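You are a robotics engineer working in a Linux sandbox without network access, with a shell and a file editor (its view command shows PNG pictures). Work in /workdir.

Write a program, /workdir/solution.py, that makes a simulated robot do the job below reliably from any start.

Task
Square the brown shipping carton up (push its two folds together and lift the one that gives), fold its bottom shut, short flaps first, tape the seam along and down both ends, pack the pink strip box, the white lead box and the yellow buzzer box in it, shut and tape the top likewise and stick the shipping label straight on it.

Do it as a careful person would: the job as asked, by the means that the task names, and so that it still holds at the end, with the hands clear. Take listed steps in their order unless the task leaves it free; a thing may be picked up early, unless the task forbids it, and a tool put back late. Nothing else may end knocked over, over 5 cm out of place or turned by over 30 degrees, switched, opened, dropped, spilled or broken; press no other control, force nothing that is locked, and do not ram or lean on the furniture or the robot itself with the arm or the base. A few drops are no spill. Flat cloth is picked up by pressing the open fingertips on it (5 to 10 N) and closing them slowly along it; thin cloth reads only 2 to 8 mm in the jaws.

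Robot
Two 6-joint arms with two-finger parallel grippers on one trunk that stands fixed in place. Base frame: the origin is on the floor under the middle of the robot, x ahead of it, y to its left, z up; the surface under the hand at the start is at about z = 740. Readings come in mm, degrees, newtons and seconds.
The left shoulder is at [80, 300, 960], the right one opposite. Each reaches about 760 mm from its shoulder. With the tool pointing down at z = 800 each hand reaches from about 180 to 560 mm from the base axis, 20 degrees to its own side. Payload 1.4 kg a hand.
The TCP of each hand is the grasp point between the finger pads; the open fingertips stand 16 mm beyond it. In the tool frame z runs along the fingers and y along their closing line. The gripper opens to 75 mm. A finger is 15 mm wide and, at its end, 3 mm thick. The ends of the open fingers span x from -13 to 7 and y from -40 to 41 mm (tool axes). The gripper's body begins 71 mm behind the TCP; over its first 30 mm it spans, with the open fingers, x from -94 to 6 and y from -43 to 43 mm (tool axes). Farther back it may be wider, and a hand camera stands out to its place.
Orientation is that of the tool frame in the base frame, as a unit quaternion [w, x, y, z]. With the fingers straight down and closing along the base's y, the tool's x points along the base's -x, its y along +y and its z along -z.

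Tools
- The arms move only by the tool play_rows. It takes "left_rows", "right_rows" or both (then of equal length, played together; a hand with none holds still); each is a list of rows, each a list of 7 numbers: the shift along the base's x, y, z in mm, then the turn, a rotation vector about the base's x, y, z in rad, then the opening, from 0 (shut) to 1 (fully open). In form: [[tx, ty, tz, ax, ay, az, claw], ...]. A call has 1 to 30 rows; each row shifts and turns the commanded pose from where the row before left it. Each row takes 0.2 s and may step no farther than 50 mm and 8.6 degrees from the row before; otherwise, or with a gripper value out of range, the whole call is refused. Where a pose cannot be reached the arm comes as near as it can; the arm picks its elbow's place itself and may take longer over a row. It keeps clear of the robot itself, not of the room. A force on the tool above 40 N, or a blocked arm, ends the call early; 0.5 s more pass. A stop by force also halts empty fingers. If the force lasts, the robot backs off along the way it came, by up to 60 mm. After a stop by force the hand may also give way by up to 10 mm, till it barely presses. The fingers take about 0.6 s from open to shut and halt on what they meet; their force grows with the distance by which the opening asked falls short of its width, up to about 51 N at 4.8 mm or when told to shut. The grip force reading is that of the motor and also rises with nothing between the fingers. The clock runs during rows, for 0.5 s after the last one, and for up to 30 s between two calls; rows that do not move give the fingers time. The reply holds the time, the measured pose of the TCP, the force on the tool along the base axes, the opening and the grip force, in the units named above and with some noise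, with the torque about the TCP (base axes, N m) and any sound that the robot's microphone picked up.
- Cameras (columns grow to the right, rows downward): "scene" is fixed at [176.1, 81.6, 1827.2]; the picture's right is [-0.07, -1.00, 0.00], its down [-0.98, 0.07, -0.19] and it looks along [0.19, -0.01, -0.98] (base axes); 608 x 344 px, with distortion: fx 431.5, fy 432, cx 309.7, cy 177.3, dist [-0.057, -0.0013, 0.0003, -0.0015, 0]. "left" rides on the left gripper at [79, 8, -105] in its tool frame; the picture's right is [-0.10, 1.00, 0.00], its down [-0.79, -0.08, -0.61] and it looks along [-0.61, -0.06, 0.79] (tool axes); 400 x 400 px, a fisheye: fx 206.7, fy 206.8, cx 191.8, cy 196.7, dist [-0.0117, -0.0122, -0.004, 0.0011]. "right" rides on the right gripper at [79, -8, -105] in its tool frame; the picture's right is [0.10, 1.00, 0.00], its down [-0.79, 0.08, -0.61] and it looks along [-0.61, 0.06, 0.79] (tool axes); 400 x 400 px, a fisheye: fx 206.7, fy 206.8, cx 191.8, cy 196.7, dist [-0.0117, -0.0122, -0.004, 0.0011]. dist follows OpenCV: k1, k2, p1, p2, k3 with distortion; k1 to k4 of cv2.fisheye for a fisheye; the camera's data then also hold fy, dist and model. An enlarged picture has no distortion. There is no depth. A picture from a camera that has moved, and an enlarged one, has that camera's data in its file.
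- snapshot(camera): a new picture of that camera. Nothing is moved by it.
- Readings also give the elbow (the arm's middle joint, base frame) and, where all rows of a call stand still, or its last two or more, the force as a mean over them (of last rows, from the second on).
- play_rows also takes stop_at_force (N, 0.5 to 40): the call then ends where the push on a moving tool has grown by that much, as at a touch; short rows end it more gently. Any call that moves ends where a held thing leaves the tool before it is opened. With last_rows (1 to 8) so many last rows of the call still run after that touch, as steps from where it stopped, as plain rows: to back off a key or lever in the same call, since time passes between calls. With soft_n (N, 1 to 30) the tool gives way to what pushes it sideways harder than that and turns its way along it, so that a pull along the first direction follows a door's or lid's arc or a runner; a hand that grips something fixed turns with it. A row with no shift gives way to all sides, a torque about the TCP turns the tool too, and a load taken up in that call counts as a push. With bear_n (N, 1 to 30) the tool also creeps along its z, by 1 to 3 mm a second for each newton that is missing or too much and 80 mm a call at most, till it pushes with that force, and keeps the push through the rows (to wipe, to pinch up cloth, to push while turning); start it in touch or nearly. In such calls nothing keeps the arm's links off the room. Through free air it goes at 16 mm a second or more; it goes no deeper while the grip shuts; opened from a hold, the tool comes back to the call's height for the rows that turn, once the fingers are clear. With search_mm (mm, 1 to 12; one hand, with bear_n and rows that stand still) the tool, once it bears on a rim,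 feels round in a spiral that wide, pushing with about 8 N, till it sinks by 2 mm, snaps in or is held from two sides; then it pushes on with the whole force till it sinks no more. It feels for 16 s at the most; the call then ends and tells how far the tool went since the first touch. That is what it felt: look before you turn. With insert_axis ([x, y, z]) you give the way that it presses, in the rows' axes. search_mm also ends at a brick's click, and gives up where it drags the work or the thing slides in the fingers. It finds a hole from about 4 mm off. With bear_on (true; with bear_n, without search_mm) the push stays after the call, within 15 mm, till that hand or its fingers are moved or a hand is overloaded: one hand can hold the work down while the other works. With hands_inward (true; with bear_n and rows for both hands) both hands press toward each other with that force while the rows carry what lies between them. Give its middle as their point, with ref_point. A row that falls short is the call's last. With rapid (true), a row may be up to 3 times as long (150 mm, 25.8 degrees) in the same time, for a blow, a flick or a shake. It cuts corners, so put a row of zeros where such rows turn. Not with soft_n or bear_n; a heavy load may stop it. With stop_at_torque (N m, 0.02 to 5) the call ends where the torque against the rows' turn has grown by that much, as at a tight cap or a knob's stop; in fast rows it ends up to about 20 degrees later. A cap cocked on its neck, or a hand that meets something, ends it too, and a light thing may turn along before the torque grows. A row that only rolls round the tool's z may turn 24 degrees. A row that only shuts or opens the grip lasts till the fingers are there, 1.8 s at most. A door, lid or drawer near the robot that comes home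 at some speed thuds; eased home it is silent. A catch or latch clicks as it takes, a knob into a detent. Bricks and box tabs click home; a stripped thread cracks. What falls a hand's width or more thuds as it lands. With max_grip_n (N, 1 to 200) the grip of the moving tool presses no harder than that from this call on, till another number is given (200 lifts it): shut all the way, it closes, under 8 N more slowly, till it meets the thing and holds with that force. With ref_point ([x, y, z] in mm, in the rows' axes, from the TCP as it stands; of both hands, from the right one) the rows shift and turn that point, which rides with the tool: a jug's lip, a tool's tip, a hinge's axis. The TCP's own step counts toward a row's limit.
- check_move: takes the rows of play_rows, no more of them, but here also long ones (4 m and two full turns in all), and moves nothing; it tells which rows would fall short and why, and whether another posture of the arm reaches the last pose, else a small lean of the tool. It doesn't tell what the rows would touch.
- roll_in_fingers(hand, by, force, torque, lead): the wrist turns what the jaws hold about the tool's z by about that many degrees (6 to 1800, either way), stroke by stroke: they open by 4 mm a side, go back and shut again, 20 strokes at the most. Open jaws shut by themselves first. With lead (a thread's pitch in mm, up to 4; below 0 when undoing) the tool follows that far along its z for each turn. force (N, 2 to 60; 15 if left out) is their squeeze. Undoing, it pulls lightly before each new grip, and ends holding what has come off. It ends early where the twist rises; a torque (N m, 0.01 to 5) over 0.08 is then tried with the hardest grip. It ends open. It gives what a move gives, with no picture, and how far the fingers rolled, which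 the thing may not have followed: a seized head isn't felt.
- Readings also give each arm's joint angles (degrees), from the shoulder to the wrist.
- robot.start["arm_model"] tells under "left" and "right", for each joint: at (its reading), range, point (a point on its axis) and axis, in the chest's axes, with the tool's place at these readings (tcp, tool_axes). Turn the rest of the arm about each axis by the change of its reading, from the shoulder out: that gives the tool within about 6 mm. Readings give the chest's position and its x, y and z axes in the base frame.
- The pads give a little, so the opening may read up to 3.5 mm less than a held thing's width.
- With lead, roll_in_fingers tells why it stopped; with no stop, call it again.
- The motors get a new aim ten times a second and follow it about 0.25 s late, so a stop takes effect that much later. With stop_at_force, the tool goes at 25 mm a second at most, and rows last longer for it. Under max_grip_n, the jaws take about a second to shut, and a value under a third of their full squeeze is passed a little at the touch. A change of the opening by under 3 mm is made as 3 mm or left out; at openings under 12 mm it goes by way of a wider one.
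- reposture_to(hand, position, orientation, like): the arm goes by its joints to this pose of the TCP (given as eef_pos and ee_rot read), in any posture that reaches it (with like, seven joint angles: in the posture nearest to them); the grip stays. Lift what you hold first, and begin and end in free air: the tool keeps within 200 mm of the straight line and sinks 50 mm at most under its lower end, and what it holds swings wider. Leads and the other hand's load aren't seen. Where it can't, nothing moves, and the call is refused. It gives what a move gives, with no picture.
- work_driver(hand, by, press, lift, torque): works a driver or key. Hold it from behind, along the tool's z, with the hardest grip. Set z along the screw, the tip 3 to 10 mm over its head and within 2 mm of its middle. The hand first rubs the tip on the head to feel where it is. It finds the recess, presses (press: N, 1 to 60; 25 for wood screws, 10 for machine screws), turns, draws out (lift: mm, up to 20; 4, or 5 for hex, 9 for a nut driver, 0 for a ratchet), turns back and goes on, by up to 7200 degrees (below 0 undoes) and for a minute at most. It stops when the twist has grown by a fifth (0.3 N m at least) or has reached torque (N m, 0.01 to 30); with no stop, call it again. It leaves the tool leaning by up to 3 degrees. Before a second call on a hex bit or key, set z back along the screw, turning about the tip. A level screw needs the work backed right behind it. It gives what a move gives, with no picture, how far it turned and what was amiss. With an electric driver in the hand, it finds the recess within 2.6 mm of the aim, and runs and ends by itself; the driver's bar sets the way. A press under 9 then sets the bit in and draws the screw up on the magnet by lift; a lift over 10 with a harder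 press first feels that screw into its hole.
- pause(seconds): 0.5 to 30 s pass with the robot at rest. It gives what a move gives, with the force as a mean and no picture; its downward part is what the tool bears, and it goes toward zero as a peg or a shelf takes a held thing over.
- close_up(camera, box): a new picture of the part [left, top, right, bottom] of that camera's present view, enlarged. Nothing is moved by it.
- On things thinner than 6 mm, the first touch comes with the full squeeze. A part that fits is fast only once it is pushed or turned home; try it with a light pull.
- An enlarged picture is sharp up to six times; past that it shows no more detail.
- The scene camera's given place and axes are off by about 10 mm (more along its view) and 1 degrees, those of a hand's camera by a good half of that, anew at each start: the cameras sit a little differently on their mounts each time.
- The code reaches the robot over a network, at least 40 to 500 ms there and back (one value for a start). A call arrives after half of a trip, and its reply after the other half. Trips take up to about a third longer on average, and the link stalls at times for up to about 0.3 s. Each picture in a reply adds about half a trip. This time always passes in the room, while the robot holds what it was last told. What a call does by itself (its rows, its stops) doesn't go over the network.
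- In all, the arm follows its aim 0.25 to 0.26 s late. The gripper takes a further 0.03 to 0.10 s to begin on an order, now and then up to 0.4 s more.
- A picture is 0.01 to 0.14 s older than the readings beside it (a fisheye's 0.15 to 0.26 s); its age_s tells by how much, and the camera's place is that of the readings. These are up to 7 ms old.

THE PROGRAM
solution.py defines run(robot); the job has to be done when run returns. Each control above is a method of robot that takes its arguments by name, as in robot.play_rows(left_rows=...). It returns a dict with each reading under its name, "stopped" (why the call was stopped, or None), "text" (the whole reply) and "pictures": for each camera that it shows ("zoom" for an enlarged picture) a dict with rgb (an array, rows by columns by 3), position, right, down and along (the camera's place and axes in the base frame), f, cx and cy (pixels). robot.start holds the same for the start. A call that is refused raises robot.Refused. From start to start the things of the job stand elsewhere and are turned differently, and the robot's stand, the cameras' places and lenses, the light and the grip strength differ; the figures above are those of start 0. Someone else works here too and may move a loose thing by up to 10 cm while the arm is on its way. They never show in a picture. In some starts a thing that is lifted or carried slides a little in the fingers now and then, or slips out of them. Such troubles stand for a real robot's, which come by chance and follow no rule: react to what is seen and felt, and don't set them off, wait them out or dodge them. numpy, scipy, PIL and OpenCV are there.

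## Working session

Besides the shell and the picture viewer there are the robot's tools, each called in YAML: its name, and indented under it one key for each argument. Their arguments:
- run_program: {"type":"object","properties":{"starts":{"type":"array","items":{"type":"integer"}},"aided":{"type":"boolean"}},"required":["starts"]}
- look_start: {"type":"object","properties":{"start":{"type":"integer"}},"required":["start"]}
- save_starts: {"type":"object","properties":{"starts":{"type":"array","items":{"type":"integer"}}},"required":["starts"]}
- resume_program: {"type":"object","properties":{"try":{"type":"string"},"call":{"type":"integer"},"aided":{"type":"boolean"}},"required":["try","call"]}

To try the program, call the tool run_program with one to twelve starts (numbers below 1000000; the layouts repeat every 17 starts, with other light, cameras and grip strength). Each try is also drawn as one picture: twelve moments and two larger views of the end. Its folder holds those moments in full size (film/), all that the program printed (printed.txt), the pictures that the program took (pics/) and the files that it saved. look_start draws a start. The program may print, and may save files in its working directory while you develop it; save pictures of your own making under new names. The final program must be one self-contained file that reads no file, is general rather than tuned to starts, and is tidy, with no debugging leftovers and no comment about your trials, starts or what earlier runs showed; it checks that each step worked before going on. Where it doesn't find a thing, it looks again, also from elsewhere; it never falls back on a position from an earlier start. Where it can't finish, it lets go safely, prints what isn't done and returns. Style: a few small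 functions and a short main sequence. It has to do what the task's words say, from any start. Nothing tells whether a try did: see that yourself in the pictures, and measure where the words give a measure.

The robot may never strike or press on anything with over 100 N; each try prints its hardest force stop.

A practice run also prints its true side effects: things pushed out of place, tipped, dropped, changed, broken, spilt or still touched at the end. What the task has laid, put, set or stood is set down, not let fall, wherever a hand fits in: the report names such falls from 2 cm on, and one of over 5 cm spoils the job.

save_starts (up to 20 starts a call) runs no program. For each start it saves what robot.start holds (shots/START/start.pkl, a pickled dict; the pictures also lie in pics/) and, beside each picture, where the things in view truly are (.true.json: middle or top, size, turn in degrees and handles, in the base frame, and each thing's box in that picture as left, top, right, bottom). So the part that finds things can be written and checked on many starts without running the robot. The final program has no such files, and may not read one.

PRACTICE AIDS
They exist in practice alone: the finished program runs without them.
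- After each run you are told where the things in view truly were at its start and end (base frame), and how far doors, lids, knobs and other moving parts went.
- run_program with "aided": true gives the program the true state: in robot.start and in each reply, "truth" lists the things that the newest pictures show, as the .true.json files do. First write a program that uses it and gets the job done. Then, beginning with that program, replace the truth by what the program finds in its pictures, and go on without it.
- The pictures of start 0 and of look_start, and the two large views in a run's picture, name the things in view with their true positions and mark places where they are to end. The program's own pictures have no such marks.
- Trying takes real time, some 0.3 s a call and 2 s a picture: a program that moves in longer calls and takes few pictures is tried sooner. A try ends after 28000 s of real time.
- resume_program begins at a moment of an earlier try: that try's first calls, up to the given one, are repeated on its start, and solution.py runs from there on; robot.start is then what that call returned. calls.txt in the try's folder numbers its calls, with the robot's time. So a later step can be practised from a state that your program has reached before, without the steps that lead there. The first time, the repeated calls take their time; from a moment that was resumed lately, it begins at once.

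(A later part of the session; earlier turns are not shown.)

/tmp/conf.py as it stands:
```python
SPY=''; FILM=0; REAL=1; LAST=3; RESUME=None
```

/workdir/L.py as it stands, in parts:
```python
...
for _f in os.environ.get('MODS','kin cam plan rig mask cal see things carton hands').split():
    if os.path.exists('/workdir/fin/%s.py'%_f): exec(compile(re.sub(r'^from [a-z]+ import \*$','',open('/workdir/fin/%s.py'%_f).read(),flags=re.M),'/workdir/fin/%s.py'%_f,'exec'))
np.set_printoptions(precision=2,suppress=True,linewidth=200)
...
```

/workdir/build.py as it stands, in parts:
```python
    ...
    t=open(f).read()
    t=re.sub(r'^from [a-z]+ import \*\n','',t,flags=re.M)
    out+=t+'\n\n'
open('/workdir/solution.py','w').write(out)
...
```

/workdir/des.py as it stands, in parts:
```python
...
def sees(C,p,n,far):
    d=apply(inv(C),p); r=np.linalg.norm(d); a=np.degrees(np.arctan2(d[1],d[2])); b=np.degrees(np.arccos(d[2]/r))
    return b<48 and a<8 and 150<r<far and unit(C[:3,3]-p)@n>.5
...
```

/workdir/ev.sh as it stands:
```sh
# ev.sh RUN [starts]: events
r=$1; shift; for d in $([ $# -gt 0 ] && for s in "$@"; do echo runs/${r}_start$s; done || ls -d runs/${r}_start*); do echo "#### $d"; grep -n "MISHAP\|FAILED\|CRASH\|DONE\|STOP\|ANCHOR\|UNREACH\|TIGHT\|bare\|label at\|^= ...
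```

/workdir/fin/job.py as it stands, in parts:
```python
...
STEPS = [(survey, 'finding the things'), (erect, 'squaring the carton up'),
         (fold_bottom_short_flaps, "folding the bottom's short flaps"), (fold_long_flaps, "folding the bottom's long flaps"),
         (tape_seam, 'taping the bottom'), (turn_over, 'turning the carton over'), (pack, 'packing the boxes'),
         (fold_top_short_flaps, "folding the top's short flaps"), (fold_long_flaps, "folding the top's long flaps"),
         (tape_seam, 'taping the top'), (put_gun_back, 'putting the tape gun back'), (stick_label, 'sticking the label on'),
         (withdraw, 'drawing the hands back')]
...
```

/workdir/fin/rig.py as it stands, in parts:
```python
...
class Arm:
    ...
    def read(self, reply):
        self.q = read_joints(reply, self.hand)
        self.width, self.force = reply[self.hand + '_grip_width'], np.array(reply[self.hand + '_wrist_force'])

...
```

```bash
cd /workdir && bash ev.sh 140 | cut -c1-160; for f in runs/140_*/log.txt; do echo $f; grep "down \|skim\|touch.* r \|^lean" $f | cut -c1-120; grep "span" $f | awk '{printf "%s:%s ",$2,$3}'; echo; grep -A2 "  near" $f | tail -3 | cut -c1-130; done
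```

```text
#### runs/140_start134
[1] 63:UNREACHABLE left [212.7 102.7 904.5] (([-86.1, -28.9, 176.4, -26.7,  43.6,  49.6]), (-1.3834359580862383))
[3] 108:DONE t437
#### runs/140_start143
[3] 114:DONE t532
#### runs/140_start145
[3] 103:DONE t445
#### runs/140_start147
[3] 115:DONE t524
#### runs/140_start150
[3] 101:DONE t543
#### runs/140_start151
[1] 59:UNREACHABLE left [211.  109.6 904.7] (([-86.7, -32.8, 177.3, -23.4,  44.2,  49.1]), (-2.297589243156807))
[3] 107:DONE t453
runs/140_start134/log.txt
lean 16
   down 3.1 t232 r at [ 317.1 -244.   760.2] err [-1.3 -0.2  3.6] 0.1deg F [-0.8 -3.8 10.4] w 12.1
   skim t233 r at [ 317.2 -243.6  760.3] err [-1.2  0.2  0.6] 0.2deg F [ 2.5 -2.8 -2.2] w 12.1
   touch t236 r at [ 309.2 -215.6  760.6] err [-7.4  4.   0.9] 1.9deg F [ 1.4 -3.8 -2. ] w 11.7
1:-3 7:-2 12:0 18:5 25:10 45:27 70:66 86:96 
    near 43 12 [-21.8  37.8  46.1]
   #26 t426 slr [408.3 -47.3 918. ] yaw 1.6 tip 0 w=88 n=65 f=67 l=89 r=89 fit 0.33 | off [-0.3 -1.4] 0.1 n+15 tip 0
   #27 t437 slr [433.3 -60.7 918. ] yaw 2.5 tip 0 w=88 n=41 f=44 l=89 r=89 fit 0.36 | off [ 0.1 -1.1] -0.1  tip 0
runs/140_start143/log.txt
lean 10
   down 2.4 t257 r at [ 332.5 -285.6  760.1] err [-0.2 -1.1  2.9] 0.4deg F [ 0.4 -2.1  9.3] w 12.0
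   skim t258 r at [ 332.4 -285.5  760.2] err [-0.4 -1.   0.6] 0.5deg F [ 2.3 -2.4  3. ] w 12.0
   touch t260 r at [ 324.1 -261.   760.3] err [-5.8 -0.9  0.7] 1.1deg F [ 1.4 -7.7  0.2] w 11.8
1:-3 7:-2 12:1 18:5 25:10 45:33 70:71 86:103 
    near 54 8 [-23.3  46.8  38.2]
   #31 t521 slr [414.2 -54.9 918. ] yaw 2.0 tip 0 w=87 n=65 f=66 l=89 r=89 fit 0.41 | off [-0.7 -1.9] 0.1 n+6 tip 0
   #32 t532 slr [419.3 -71.3 918. ] yaw 2.4 tip 0 w=87 n=48 f=48 l=89 r=89 fit 0.42 | off [-0.2 -1.9] 0.3  tip 0
runs/140_start145/log.txt
lean 10
   down -0.6 t206 r at [ 332.2 -288.2  757. ] err [-1.6 -0.7 -0.1] 0.5deg F [-2.5 -0.6  6.3] w 12.0
   skim t207 r at [ 332.6 -288.   757. ] err [-1.2 -0.5  0.5] 0.4deg F [-0.8 -2.   7.2] w 12.0
   touch t210 r at [ 323.6 -257.8  757.1] err [-7.4  4.7  0.6] 2.0deg F [ 1.9 -3.4 -1.8] w 12.0
1:-2 7:-1 12:2 18:6 25:13 45:29 70:66 86:98 
    near 54 7 [-24.4  48.2  38.8]
   #28 t435 slr [386.  -54.6 918. ] yaw 0.5 tip 0 w=87 n=65 f=68 l=89 r=89 fit 0.28 | off [-2.8 -2. ] -1.6 n+9 tip 0
   #29 t445 slr [394.7 -65.7 918. ] yaw 0.7 tip 0 w=87 n=52 f=50 l=89 r=89 fit 0.28 | off [-2.  -1.4] -1.6 n+5 tip 0
runs/140_start147/log.txt
lean 10
   down 0.1 t251 r at [ 345.5 -305.2  757.7] err [-2.2 -0.1  0.6] 0.1deg F [-0.1 -1.7  6.5] w 12.0
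   skim t252 r at [ 345.  -305.1  757.6] err [-2.6 -0.   0.4] 0.2deg F [-0.7 -0.9  5. ] w 12.0
   touch t254 r at [ 339.6 -277.1  758.3] err [-6.   3.1  1. ] 1.6deg F [ 1.8 -6.7 -0.3] w 11.6
1:-2 7:-2 12:1 18:5 25:10 45:30 70:69 86:99 
    near 53 8 [-24.5  47.8  39.5]
   #31 t513 slr [408.3 -52.6 918. ] yaw 1.3 tip 0 w=88 n=65 f=68 l=89 r=89 fit 0.23 | off [ 1.1 -0.1] 0.8 n+11 tip 0
   #32 t524 slr [421.9 -65.5 918. ] yaw 1.6 tip 0 w=88 n=44 f=47 l=89 r=89 fit 0.38 | off [0.8 0.7] 0.3  tip 0
runs/140_start150/log.txt
lean 10
   down -1.5 t293 r at [ 421.6 -260.8  755.1] err [-2.4 -1.2 -2.1] 0.8deg F [-1.2 -1.   4.5] w 11.8
   skim t294 r at [ 421.8 -260.1  755.6] err [-2.2 -0.6 -0. ] 0.8deg F [-1.  -1.7  4.9] w 12.0
   touch t297 r at [ 416.5 -231.4  757.1] err [-1.3  2.4  1.4] 0.6deg F [ 5.5 -5.3  0.7] w 11.8
1:-2 7:-0 12:2 18:6 25:10 45:31 70:70 86:104 
    near 53 8 [-24.4  47.1  38.6]
   #25 t530 slr [413.5 -70.9 918. ] yaw 2.3 tip 0 w=87 n=65 f=72 l=89 r=89 fit 0.33 | off [-0.2 -1.4] 0.8 n+12 tip 0
   #26 t543 slr [435.6 -82.6 918. ] yaw 3.0 tip 0 w=87 n=40 f=43 l=89 r=89 fit 0.36 | off [ 0.7 -1.3] 0.9  tip 0
runs/140_start151/log.txt
lean 19
   down 2.8 t232 r at [ 318.8 -238.8  759.6] err [-6.8 -0.2  3.3] 1.3deg F [-2.9 -4.9 13.1] w 11.8
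   skim t233 r at [ 318.6 -238.5  759.2] err [-7.   0.2  0.1] 1.4deg F [-0.8 -3.5  5.1] w 12.0
   touch t236 r at [ 315.4 -210.   759.4] err [-7.8  3.6  0.3] 2.0deg F [ 0.8 -4.4 -1.5] w 11.8
1:-4 7:-2 12:0 18:5 25:10 45:28 70:67 86:96 
    near 49 12 [-24.1  42.4  40.7]
   #26 t442 slr [415.3 -53.3 918. ] yaw 3.2 tip 0 w=86 n=65 f=72 l=89 r=89 fit 0.33 | off [ 0.  -1.3] 0.9 n+12 tip 0
   #27 t453 slr [432.2 -59.8 918. ] yaw 3.1 tip 0 w=86 n=45 f=47 l=89 r=89 fit 0.41 | off [0.1 0.4] 0.1  tip 0
```

```bash
cd /workdir && cat > strip.py <<'E'
import re,ast,collections
HEAD='''"""Square a flat carton up, fold and tape its bottom, pack three boxes, fold and tape its top and label it.

The robot first calibrates its joints and cameras by the printed marks that it sees. From then on it keeps a model of
the carton, fits it to new pictures after every move, and takes a step up again where a check fails.
The main sequence is STEPS at the end. Lengths are in mm, angles in degrees and forces in newtons; poses are 4 x 4 matrices.
"""
'''
PARTS=dict(kin='Geometry and the arms\' kinematics',cam='Cameras',plan='Keeping clear of things',rig='Driving the soft arms',mask='The robot in its own pictures',
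 cal='Calibration',see='Colours and outlines',things='Finding the things',carton='The model of the carton',hands='Poses of the hands',track='Fitting the carton to pictures',
 world='Looking and reaching',handle='Handling the boxes and the tape gun',fold='Squaring and folding',job='Taping, packing and labelling')
out=HEAD
for k,title in PARTS.items():
    t=open('/workdir/fin/%s.py'%k).read()
    t=re.sub(r'^from [a-z]+ import \*\n','',t,flags=re.M); t=re.sub(r'^.*#D$\n','',t,flags=re.M).strip('\n')
    if k=='kin':
        i=t.index('\nX, Y, Z'); out+=t[:i]+'\n'; t=t[i+1:]
    out+='\n# %s\n\n'%title+('\n' if t.startswith(('def ','class ')) else '')+t+'\n\n'
out=out.rstrip('\n')+'\n'
open('/workdir/final.py','w').write(out)
tree=ast.parse(out)
loads=collections.Counter(n.id for n in ast.walk(tree) if isinstance(n,ast.Name) and isinstance(n.ctx,ast.Load))
attrs=collections.Counter(n.attr for n in ast.walk(tree) if isinstance(n,ast.Attribute) and isinstance(n.ctx,ast.Load))
defined=set()
for n in tree.body:
    ns=[n.name] if isinstance(n,(ast.FunctionDef,ast.ClassDef)) else [x.id for t in n.targets for x in ast.walk(t) if isinstance(x,ast.Name)] if isinstance(n,ast.Assign) else [(a.asname or a.name) for a in n.names] if isinstance(n,(ast.Import,ast.ImportFrom)) else []
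    defined|=set(ns)
    for x in ns:
        if not loads[x] and x!='run': print('unused global',x)
    if isinstance(n,ast.ClassDef):
        for m in n.body:
            if isinstance(m,ast.FunctionDef) and not attrs[m.name] and m.name[0]!='_': print('unused method',m.name)
for n in ast.walk(tree):
    if isinstance(n,ast.Attribute) and isinstance(n.ctx,ast.Store) and not attrs[n.attr]: print('unused attr',n.attr)
    if isinstance(n,ast.FunctionDef):
        ld={x.id for x in ast.walk(n) if isinstance(x,ast.Name) and isinstance(x.ctx,ast.Load)}
        st={x.id for x in ast.walk(n) if isinstance(x,ast.Name) and isinstance(x.ctx,ast.Store)}|{a.arg for a in n.args.args}
        for x in st-ld-{'_','self'}: print('unused local',n.name,x)
import builtins
local={x.id for x in ast.walk(tree) if isinstance(x,ast.Name) and isinstance(x.ctx,ast.Store)}|{a.arg for a in ast.walk(tree) if isinstance(a,ast.arg)}|{n.name for n in ast.walk(tree) if isinstance(n,(ast.FunctionDef,ast.ExceptHandler))}
print('undefined',set(loads)-defined-local-set(dir(builtins)))
L=out.split('\n'); print(len(L),'lines; over 160:',sum(len(l)>160 for l in L),'over 140:',sum(len(l)>140 for l in L),'over 120:',sum(len(l)>120 for l in L))
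E
python3 strip.py; sed -n 75,136p fin/kin.py; sed -n 40,71p fin/plan.py; python3 -m pyflakes --version; python3 -m black --version; python3 -m autopep8 --version
```

```text
unused method on_level
unused local turning_grip value
unused local take_label value
unused attr force
undefined set()
2466 lines; over 160: 23 over 140: 53 over 120: 136
def axes(z, x=None, y=None):
    """Tool orientation from the finger direction z and roughly one more axis."""
    z = unit(z)
    y = unit(np.cross(z, x)) if y is None else unit(y - z * np.dot(y, z))
    return np.column_stack([np.cross(y, z), y, z])


def blend(A, B, s):
    R = cv2.Rodrigues(s * rotvec(B[:3, :3] @ A[:3, :3].T))[0] @ A[:3, :3]
    return pose(A[:3, 3] + s * (B[:3, 3] - A[:3, 3]), R)


def gap(A, B):
    """Distance in mm and angle in degrees between two poses."""
    return np.linalg.norm(A[:3, 3] - B[:3, 3]), np.degrees(np.linalg.norm(rotvec(B[:3, :3] @ A[:3, :3].T)))


def arm_base(hand):
    return vec(60, 300 * SIDE[hand], 960)


def chain(hand, q):
    """Tool pose, joint points and joint axes for the joint angles q (degrees)."""
    slew = turn(Z, q[0])
    out, across = slew @ X, slew @ Y
    lean = np.radians([q[1], q[1] + q[2], q[1] + q[2] + q[3]]) - [0, FOREARM_BEND, 0]
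    points = [arm_base(hand), arm_base(hand) + 20 * out]
    for length, a in zip((UPPER_ARM, FOREARM, WRIST_LINK), lean):
        points.append(points[-1] + length * (np.sin(a) * out + np.cos(a) * Z))
    pitched = slew @ turn(Y, q[1] + q[2] + q[3] - 180)
    R = pitched @ turn(X, q[4]) @ DOWN @ turn(Z, q[5])
    T = pose(points[-1] - R @ WRIST_IN_TOOL, R)
    return T, np.array(points + points[-1:]), np.array([Z, across, across, across, pitched @ X, R[:, 2]])


def joints_for(hand, T):
    """Joint angles (degrees) of a tool pose, and how many degrees they keep from their ends."""
    R = T[:3, :3]
    wrist = apply(T, WRIST_IN_TOOL) - arm_base(hand)
    slew = np.arctan2(wrist[1], wrist[0])
    out, across = vec(np.cos(slew), np.sin(slew), 0), vec(-np.sin(slew), np.cos(slew), 0)
    swing = np.arcsin(np.clip(R[:, 2] @ across, -1, 1))
    pitch = np.arctan2(R[:, 2] @ out, R[2, 2]) % (2 * np.pi)
    r, z = wrist @ out - 20 - WRIST_LINK * np.sin(pitch), wrist[2] - WRIST_LINK * np.cos(pitch)
    c = (r * r + z * z - UPPER_ARM ** 2 - FOREARM ** 2) / (2 * UPPER_ARM * FOREARM)
    bend = np.arccos(np.clip(c, -1, 1))
    shoulder = np.arctan2(r, z) - np.arctan2(FOREARM * np.sin(bend), UPPER_ARM + FOREARM * np.cos(bend))
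    elbow = bend + FOREARM_BEND
    hinge = -np.cos(pitch) * out + np.sin(pitch) * Z
    roll = np.arctan2(hinge @ R[:, 1], -hinge @ R[:, 0])
    q = np.degrees([slew, shoulder, elbow, pitch - shoulder - elbow, swing, roll])
    return q, min((q - JOINT_LOW).min(), (JOINT_HIGH - q).min()) - 100 * max(0.0, c - 1)


def read_pose(reply, hand):
    w, x, y, z = reply[hand + '_ee_rot']
    return pose(reply[hand + '_eef_pos'], Rotation.from_quat([x, y, z, w]).as_matrix())


def read_joints(reply, hand):
    a, s = reply[hand + '_joint angles'], SIDE[hand]
    return vec(-s * a[0], a[1], a[3], a[4], s * (a[5] - 90), -s * a[6])
def plan_path(start, goal, shape, room, want=22.0):
    """Joint angles from start to goal that keep shape(q) clear by room(spheres), with as few bends as needed."""
    ends = [(shape(q), room(shape(q))) for q in (start, goal)]

    def steps(a, b):
        return np.linspace(a, b, int(np.abs(b - a).max() / 3) + 2)[1:]

    def slack(way, floor):
        least = 0.0
        for q in way[np.argsort(np.arange(len(way)) * 0.618 % 1)]:
            s = shape(q)
            need = min([want] + [free - 2 + 0.12 * np.abs(s - end).max() for end, free in ends])
            least = min(least, room(s) - need)
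            if least <= floor:
                break
        return least
    random = np.random.default_rng(0)
    high = vec((start[0] + goal[0]) / 2, -5, 80, 50, 0, (start[5] + goal[5]) / 2)
    best, score = None, -np.inf
    for k in range(500):
        shares = [(), (0.5,), (0.15, 0.85)][min(k, 1 + k % 2)]
        lift, wide = random.uniform(0, min(1, 0.15 + k / 60)), min(35, 4 + k / 6)
        vias = [start + s * (goal - start) for s in shares]
        vias = [np.clip(q + lift * (high - q) + random.normal(0, wide, 6) * (1, .6, .8, 1, 1, 1), JOINT_LOW + 6, JOINT_HIGH - 6) for q in vias]
        corners = [start] + vias + [goal]
        way = np.vstack([steps(a, b) for a, b in zip(corners, corners[1:])])
        free = slack(way, score)
        if free > score:
            best, score = way, free
        if score >= 0:
            break
    return best, score
python3.13: No module named pyflakes
python3.13: No module named black
python3.13: No module named autopep8
```

View /workdir/runs/139_start153/film.png

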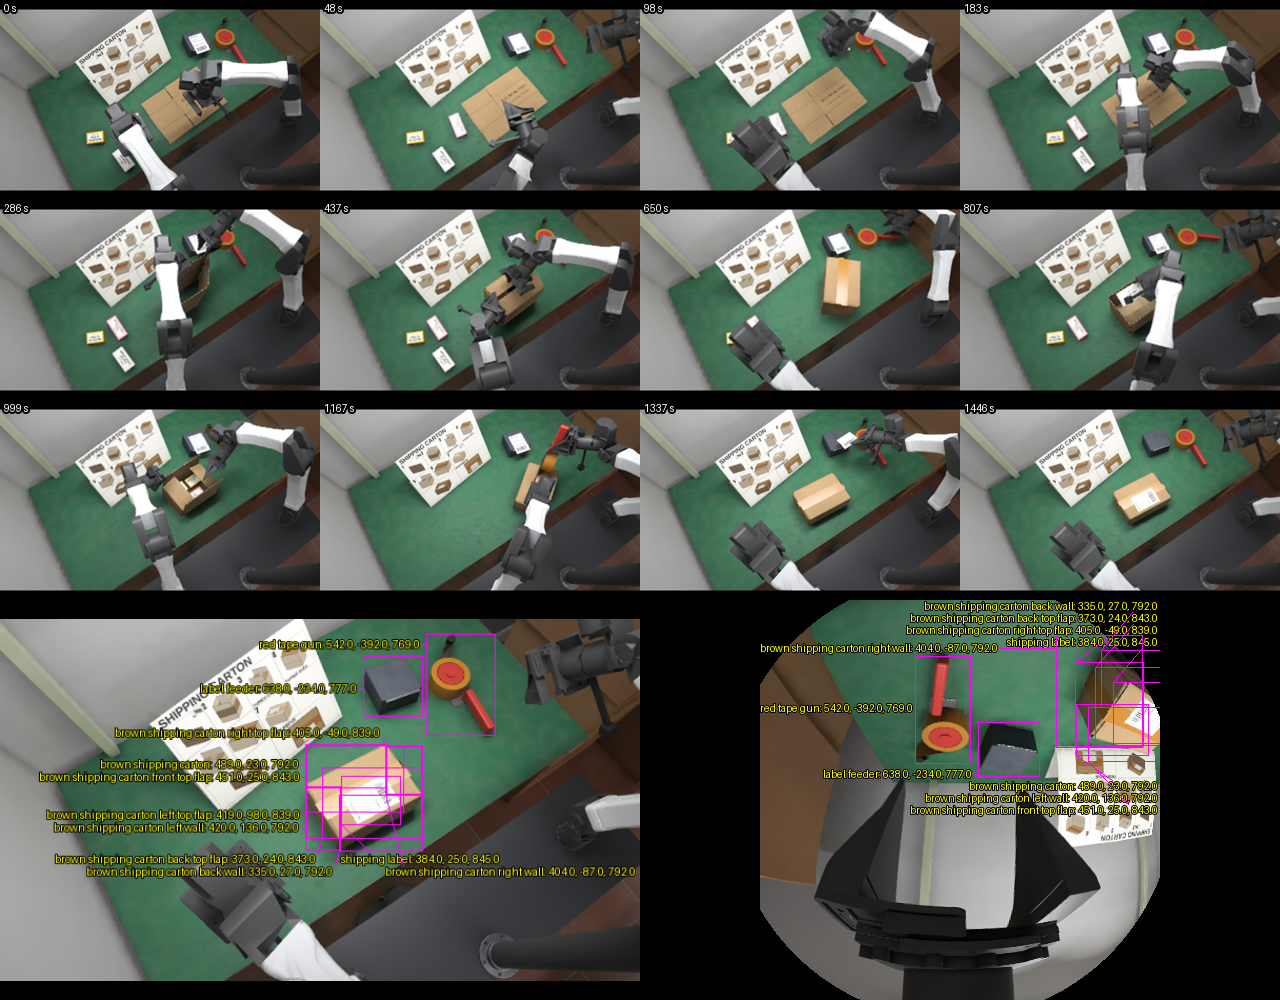

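```bash
cd /workdir && grep -h "bare\|label at\|label on top" runs/13[289]_start*/log.txt | awk '{printf "%s | ", $0} /label at/{print ""}' | sed 's/  */ /g; s/np.int64//g' | cut -c1-170; cat runs/139_start153/printed.txt | head
```

```text
 bare [(0), (0), (0)] | bare [(0), (0), (0)] | label on top 0.58 | label at (array([ -1.3, -28.4]), np.float64(178.43071687042354)) | 
 bare [(0), (0), (0)] | bare [(0), (0), (0)] | label on top 0.86 | label at (array([ -3.7, -24.8]), np.float64(179.01184777223006)) | 
 bare [(0), (0), (0)] | bare [(0), (0), (0)] | label on top 0.72 | label at (array([ -4.8, -30.7]), np.float64(-179.10544937854507)) | 
 bare [(0), (0), (0)] | bare [(0), (0), (0)] | label on top 0.70 | label at (array([ -0.4, -34.2]), np.float64(178.6807308522877)) | 
 bare [(0), (8), (0)] | bare [(0), (0), (0)] | label on top 0.83 | label at (array([ 2.8, -32.4]), np.float64(179.11448249753593)) | 
 bare [(0), (0), (0)] | bare [(0), (0), (0)] | label on top 0.74 | label at (array([-13.7, -39.2]), np.float64(179.14803595645603)) | 
 bare [(0), (0), (0)] | bare [(0), (0), (0)] | label on top 0.81 | label at (array([ -1.9, -31. ]), np.float64(177.70346062847324)) | 
 bare [(0), (0), (0)] | bare [(0), (0), (0)] | label on top 0.83 | label at (array([ -5.2, -33.7]), np.float64(-179.4772738432157)) | 
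 bare [(0), (0), (0)] | bare [(0), (0), (0)] | label on top 0.85 | label at (array([ -4.1, -33.8]), np.float64(179.42540693024677)) | 
 bare [(0), (8), (0)] | bare [(0), (0), (0)] | label on top 0.86 | label at (array([ -3.5, -24.8]), np.float64(179.44587769148433)) | 
 bare [(0), (0), (0)] | bare [(0), (0), (0)] | label on top 0.80 | label at (array([ -1.3, -28.4]), np.float64(178.59582225581664)) | 
 bare [(0), (0), (0)] | bare [(0), (0), (0)] | label on top 0.65 | label at (array([ -2.6, -30.9]), np.float64(179.27821272999708)) | 
 bare [(0), (0), (0)] | bare [(0), (0), (0)] | label on top 0.79 | label at (array([ -4.3, -30.8]), np.float64(-178.19301061281115)) | 
 bare [(0), (0), (0)] | bare [(0), (0), (0)] | label on top 0.84 | label at (array([ -3.8, -24.8]), np.float64(178.88309412747094)) | 
 bare [(0), (0), (0)] | bare [(0), (0), (0)] | label on top 0.70 | label at (array([ -0.6, -37. ]), np.float64(-179.5400150859417)) | 
 bare [(0), (0), (0)] | bare [(0), (0), (0)] | label on top 0.81 | label at (array([ -1.8, -31. ]), np.float64(177.77773796200748)) | 
 bare [(0), (0), (0)] | bare [(0), (0), (0)] | label on top 0.83 | label at (array([ -4.3, -30.8]), np.float64(178.75643609932882)) | 
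 bare [(0), (0), (0)] | bare [(0), (0), (0)] | label on top 0.78 | label at (array([ -4.5, -36.8]), np.float64(179.09050479310767)) | 
 bare [(0), (0), (0)] | bare [(0), (0), (0)] | bare [(0), (0), (0)] | label on top 0.86 | label at (array([ -1.1, -28. ]), np.float64(178.69104121472384)) | 
 bare [(0), (0), (0)] | bare [(0), (0), (0)] | label on top 0.83 | label at (array([ 1.2, -28. ]), np.float64(-179.37079729642087)) | 
```

```bash
cd /workdir; wc -l fin/*.py; cat strip.py; cat d.sh; cat build.py
```

```text
   108 fin/cal.py
    46 fin/cam.py
    76 fin/carton.py
   117 fin/dev.py
   383 fin/fold.py
   233 fin/handle.py
   125 fin/hands.py
   341 fin/job.py
   136 fin/kin.py
    49 fin/mask.py
    71 fin/plan.py
   266 fin/rig.py
   132 fin/see.py
   156 fin/things.py
   115 fin/track.py
   259 fin/world.py
    22 fin/x1.py
    18 fin/x2.py
  2653 total
import re,ast,collections
HEAD='''"""Square a flat carton up, fold and tape its bottom, pack three boxes, fold and tape its top and label it.

The robot first calibrates its joints and cameras by the printed marks that it sees. From then on it keeps a model of
the carton, fits it to new pictures after every move, and takes a step up again where a check fails.
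The main sequence is STEPS at the end. Lengths are in mm, angles in degrees and forces in newtons; poses are 4 x 4 matrices.
"""
'''
PARTS=dict(kin='Geometry and the arms\' kinematics',cam='Cameras',plan='Keeping clear of things',rig='Driving the soft arms',mask='The robot in its own pictures',
 cal='Calibration',see='Colours and outlines',things='Finding the things',carton='The model of the carton',hands='Poses of the hands',track='Fitting the carton to pictures',
 world='Looking and reaching',handle='Handling the boxes and the tape gun',fold='Squaring and folding',job='Taping, packing and labelling')
out=HEAD
for k,title in PARTS.items():
    t=open('/workdir/fin/%s.py'%k).read()
    t=re.sub(r'^from [a-z]+ import \*\n','',t,flags=re.M); t=re.sub(r'^.*#D$\n','',t,flags=re.M).strip('\n')
    if k=='kin':
        i=t.index('\nX, Y, Z'); out+=t[:i]+'\n'; t=t[i+1:]
    out+='\n# %s\n\n'%title+('\n' if t.startswith(('def ','class ')) else '')+t+'\n\n'
out=out.rstrip('\n')+'\n'
open('/workdir/final.py','w').write(out)
tree=ast.parse(out)
loads=collections.Counter(n.id for n in ast.walk(tree) if isinstance(n,ast.Name) and isinstance(n.ctx,ast.Load))
attrs=collections.Counter(n.attr for n in ast.walk(tree) if isinstance(n,ast.Attribute) and isinstance(n.ctx,ast.Load))
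defined=set()
for n in tree.body:
    ns=[n.name] if isinstance(n,(ast.FunctionDef,ast.ClassDef)) else [x.id for t in n.targets for x in ast.walk(t) if isinstance(x,ast.Name)] if isinstance(n,ast.Assign) else [(a.asname or a.name) for a in n.names] if isinstance(n,(ast.Import,ast.ImportFrom)) else []
    defined|=set(ns)
    for x in ns:
        if not loads[x] and x!='run': print('unused global',x)
    if isinstance(n,ast.ClassDef):
        for m in n.body:
            if isinstance(m,ast.FunctionDef) and not attrs[m.name] and m.name[0]!='_': print('unused method',m.name)
for n in ast.walk(tree):
    if isinstance(n,ast.Attribute) and isinstance(n.ctx,ast.Store) and not attrs[n.attr]: print('unused attr',n.attr)
    if isinstance(n,ast.FunctionDef):
        ld={x.id for x in ast.walk(n) if isinstance(x,ast.Name) and isinstance(x.ctx,ast.Load)}
        st={x.id for x in ast.walk(n) if isinstance(x,ast.Name) and isinstance(x.ctx,ast.Store)}|{a.arg for a in n.args.args}
        for x in st-ld-{'_','self'}: print('unused local',n.name,x)
import builtins
local={x.id for x in ast.walk(tree) if isinstance(x,ast.Name) and isinstance(x.ctx,ast.Store)}|{a.arg for a in ast.walk(tree) if isinstance(a,ast.arg)}|{n.name for n in ast.walk(tree) if isinstance(n,(ast.FunctionDef,ast.ExceptHandler))}
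print('undefined',set(loads)-defined-local-set(dir(builtins)))
L=out.split('\n'); print(len(L),'lines; over 160:',sum(len(l)>160 for l in L),'over 140:',sum(len(l)>140 for l in L),'over 120:',sum(len(l)>120 for l in L))
# d.sh REAL LAST [run step]
cd /workdir; echo "SPY='$SPY'; FILM=${FILM:-0}; REAL=$1; LAST=$2; RESUME=$([ -n "$3" ] && echo "('$3',$4)" || echo None)" > /tmp/conf.py
python3 build.py fin/{kin,cam,plan,rig,mask,cal,see,things,carton,hands,track,world,handle,fold,job,dev}.py /tmp/conf.py
[ -n "$3" ] && python3 -c "
import pickle; print('resume at call',pickle.load(open('/workdir/runs/$3/ck%02d.pkl'%$4,'rb'))['dev']['n'])"; true
import sys,re
out=''
for f in sys.argv[1:]:
    t=open(f).read()
    t=re.sub(r'^from [a-z]+ import \*\n','',t,flags=re.M)
    out+=t+'\n\n'
open('/workdir/solution.py','w').write(out)
compile(out,'solution.py','exec')
import ast,collections
names=[]
for n in ast.parse(out).body:
    if isinstance(n,(ast.FunctionDef,ast.ClassDef)): names.append(n.name)
    if isinstance(n,ast.Assign): names+=[x.id for t in n.targets for x in ast.walk(t) if isinstance(x,ast.Name)]
d=[k for k,c in collections.Counter(names).items() if c>1 and k!='run']
if d: print('DUPLICATE NAMES',d)
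```

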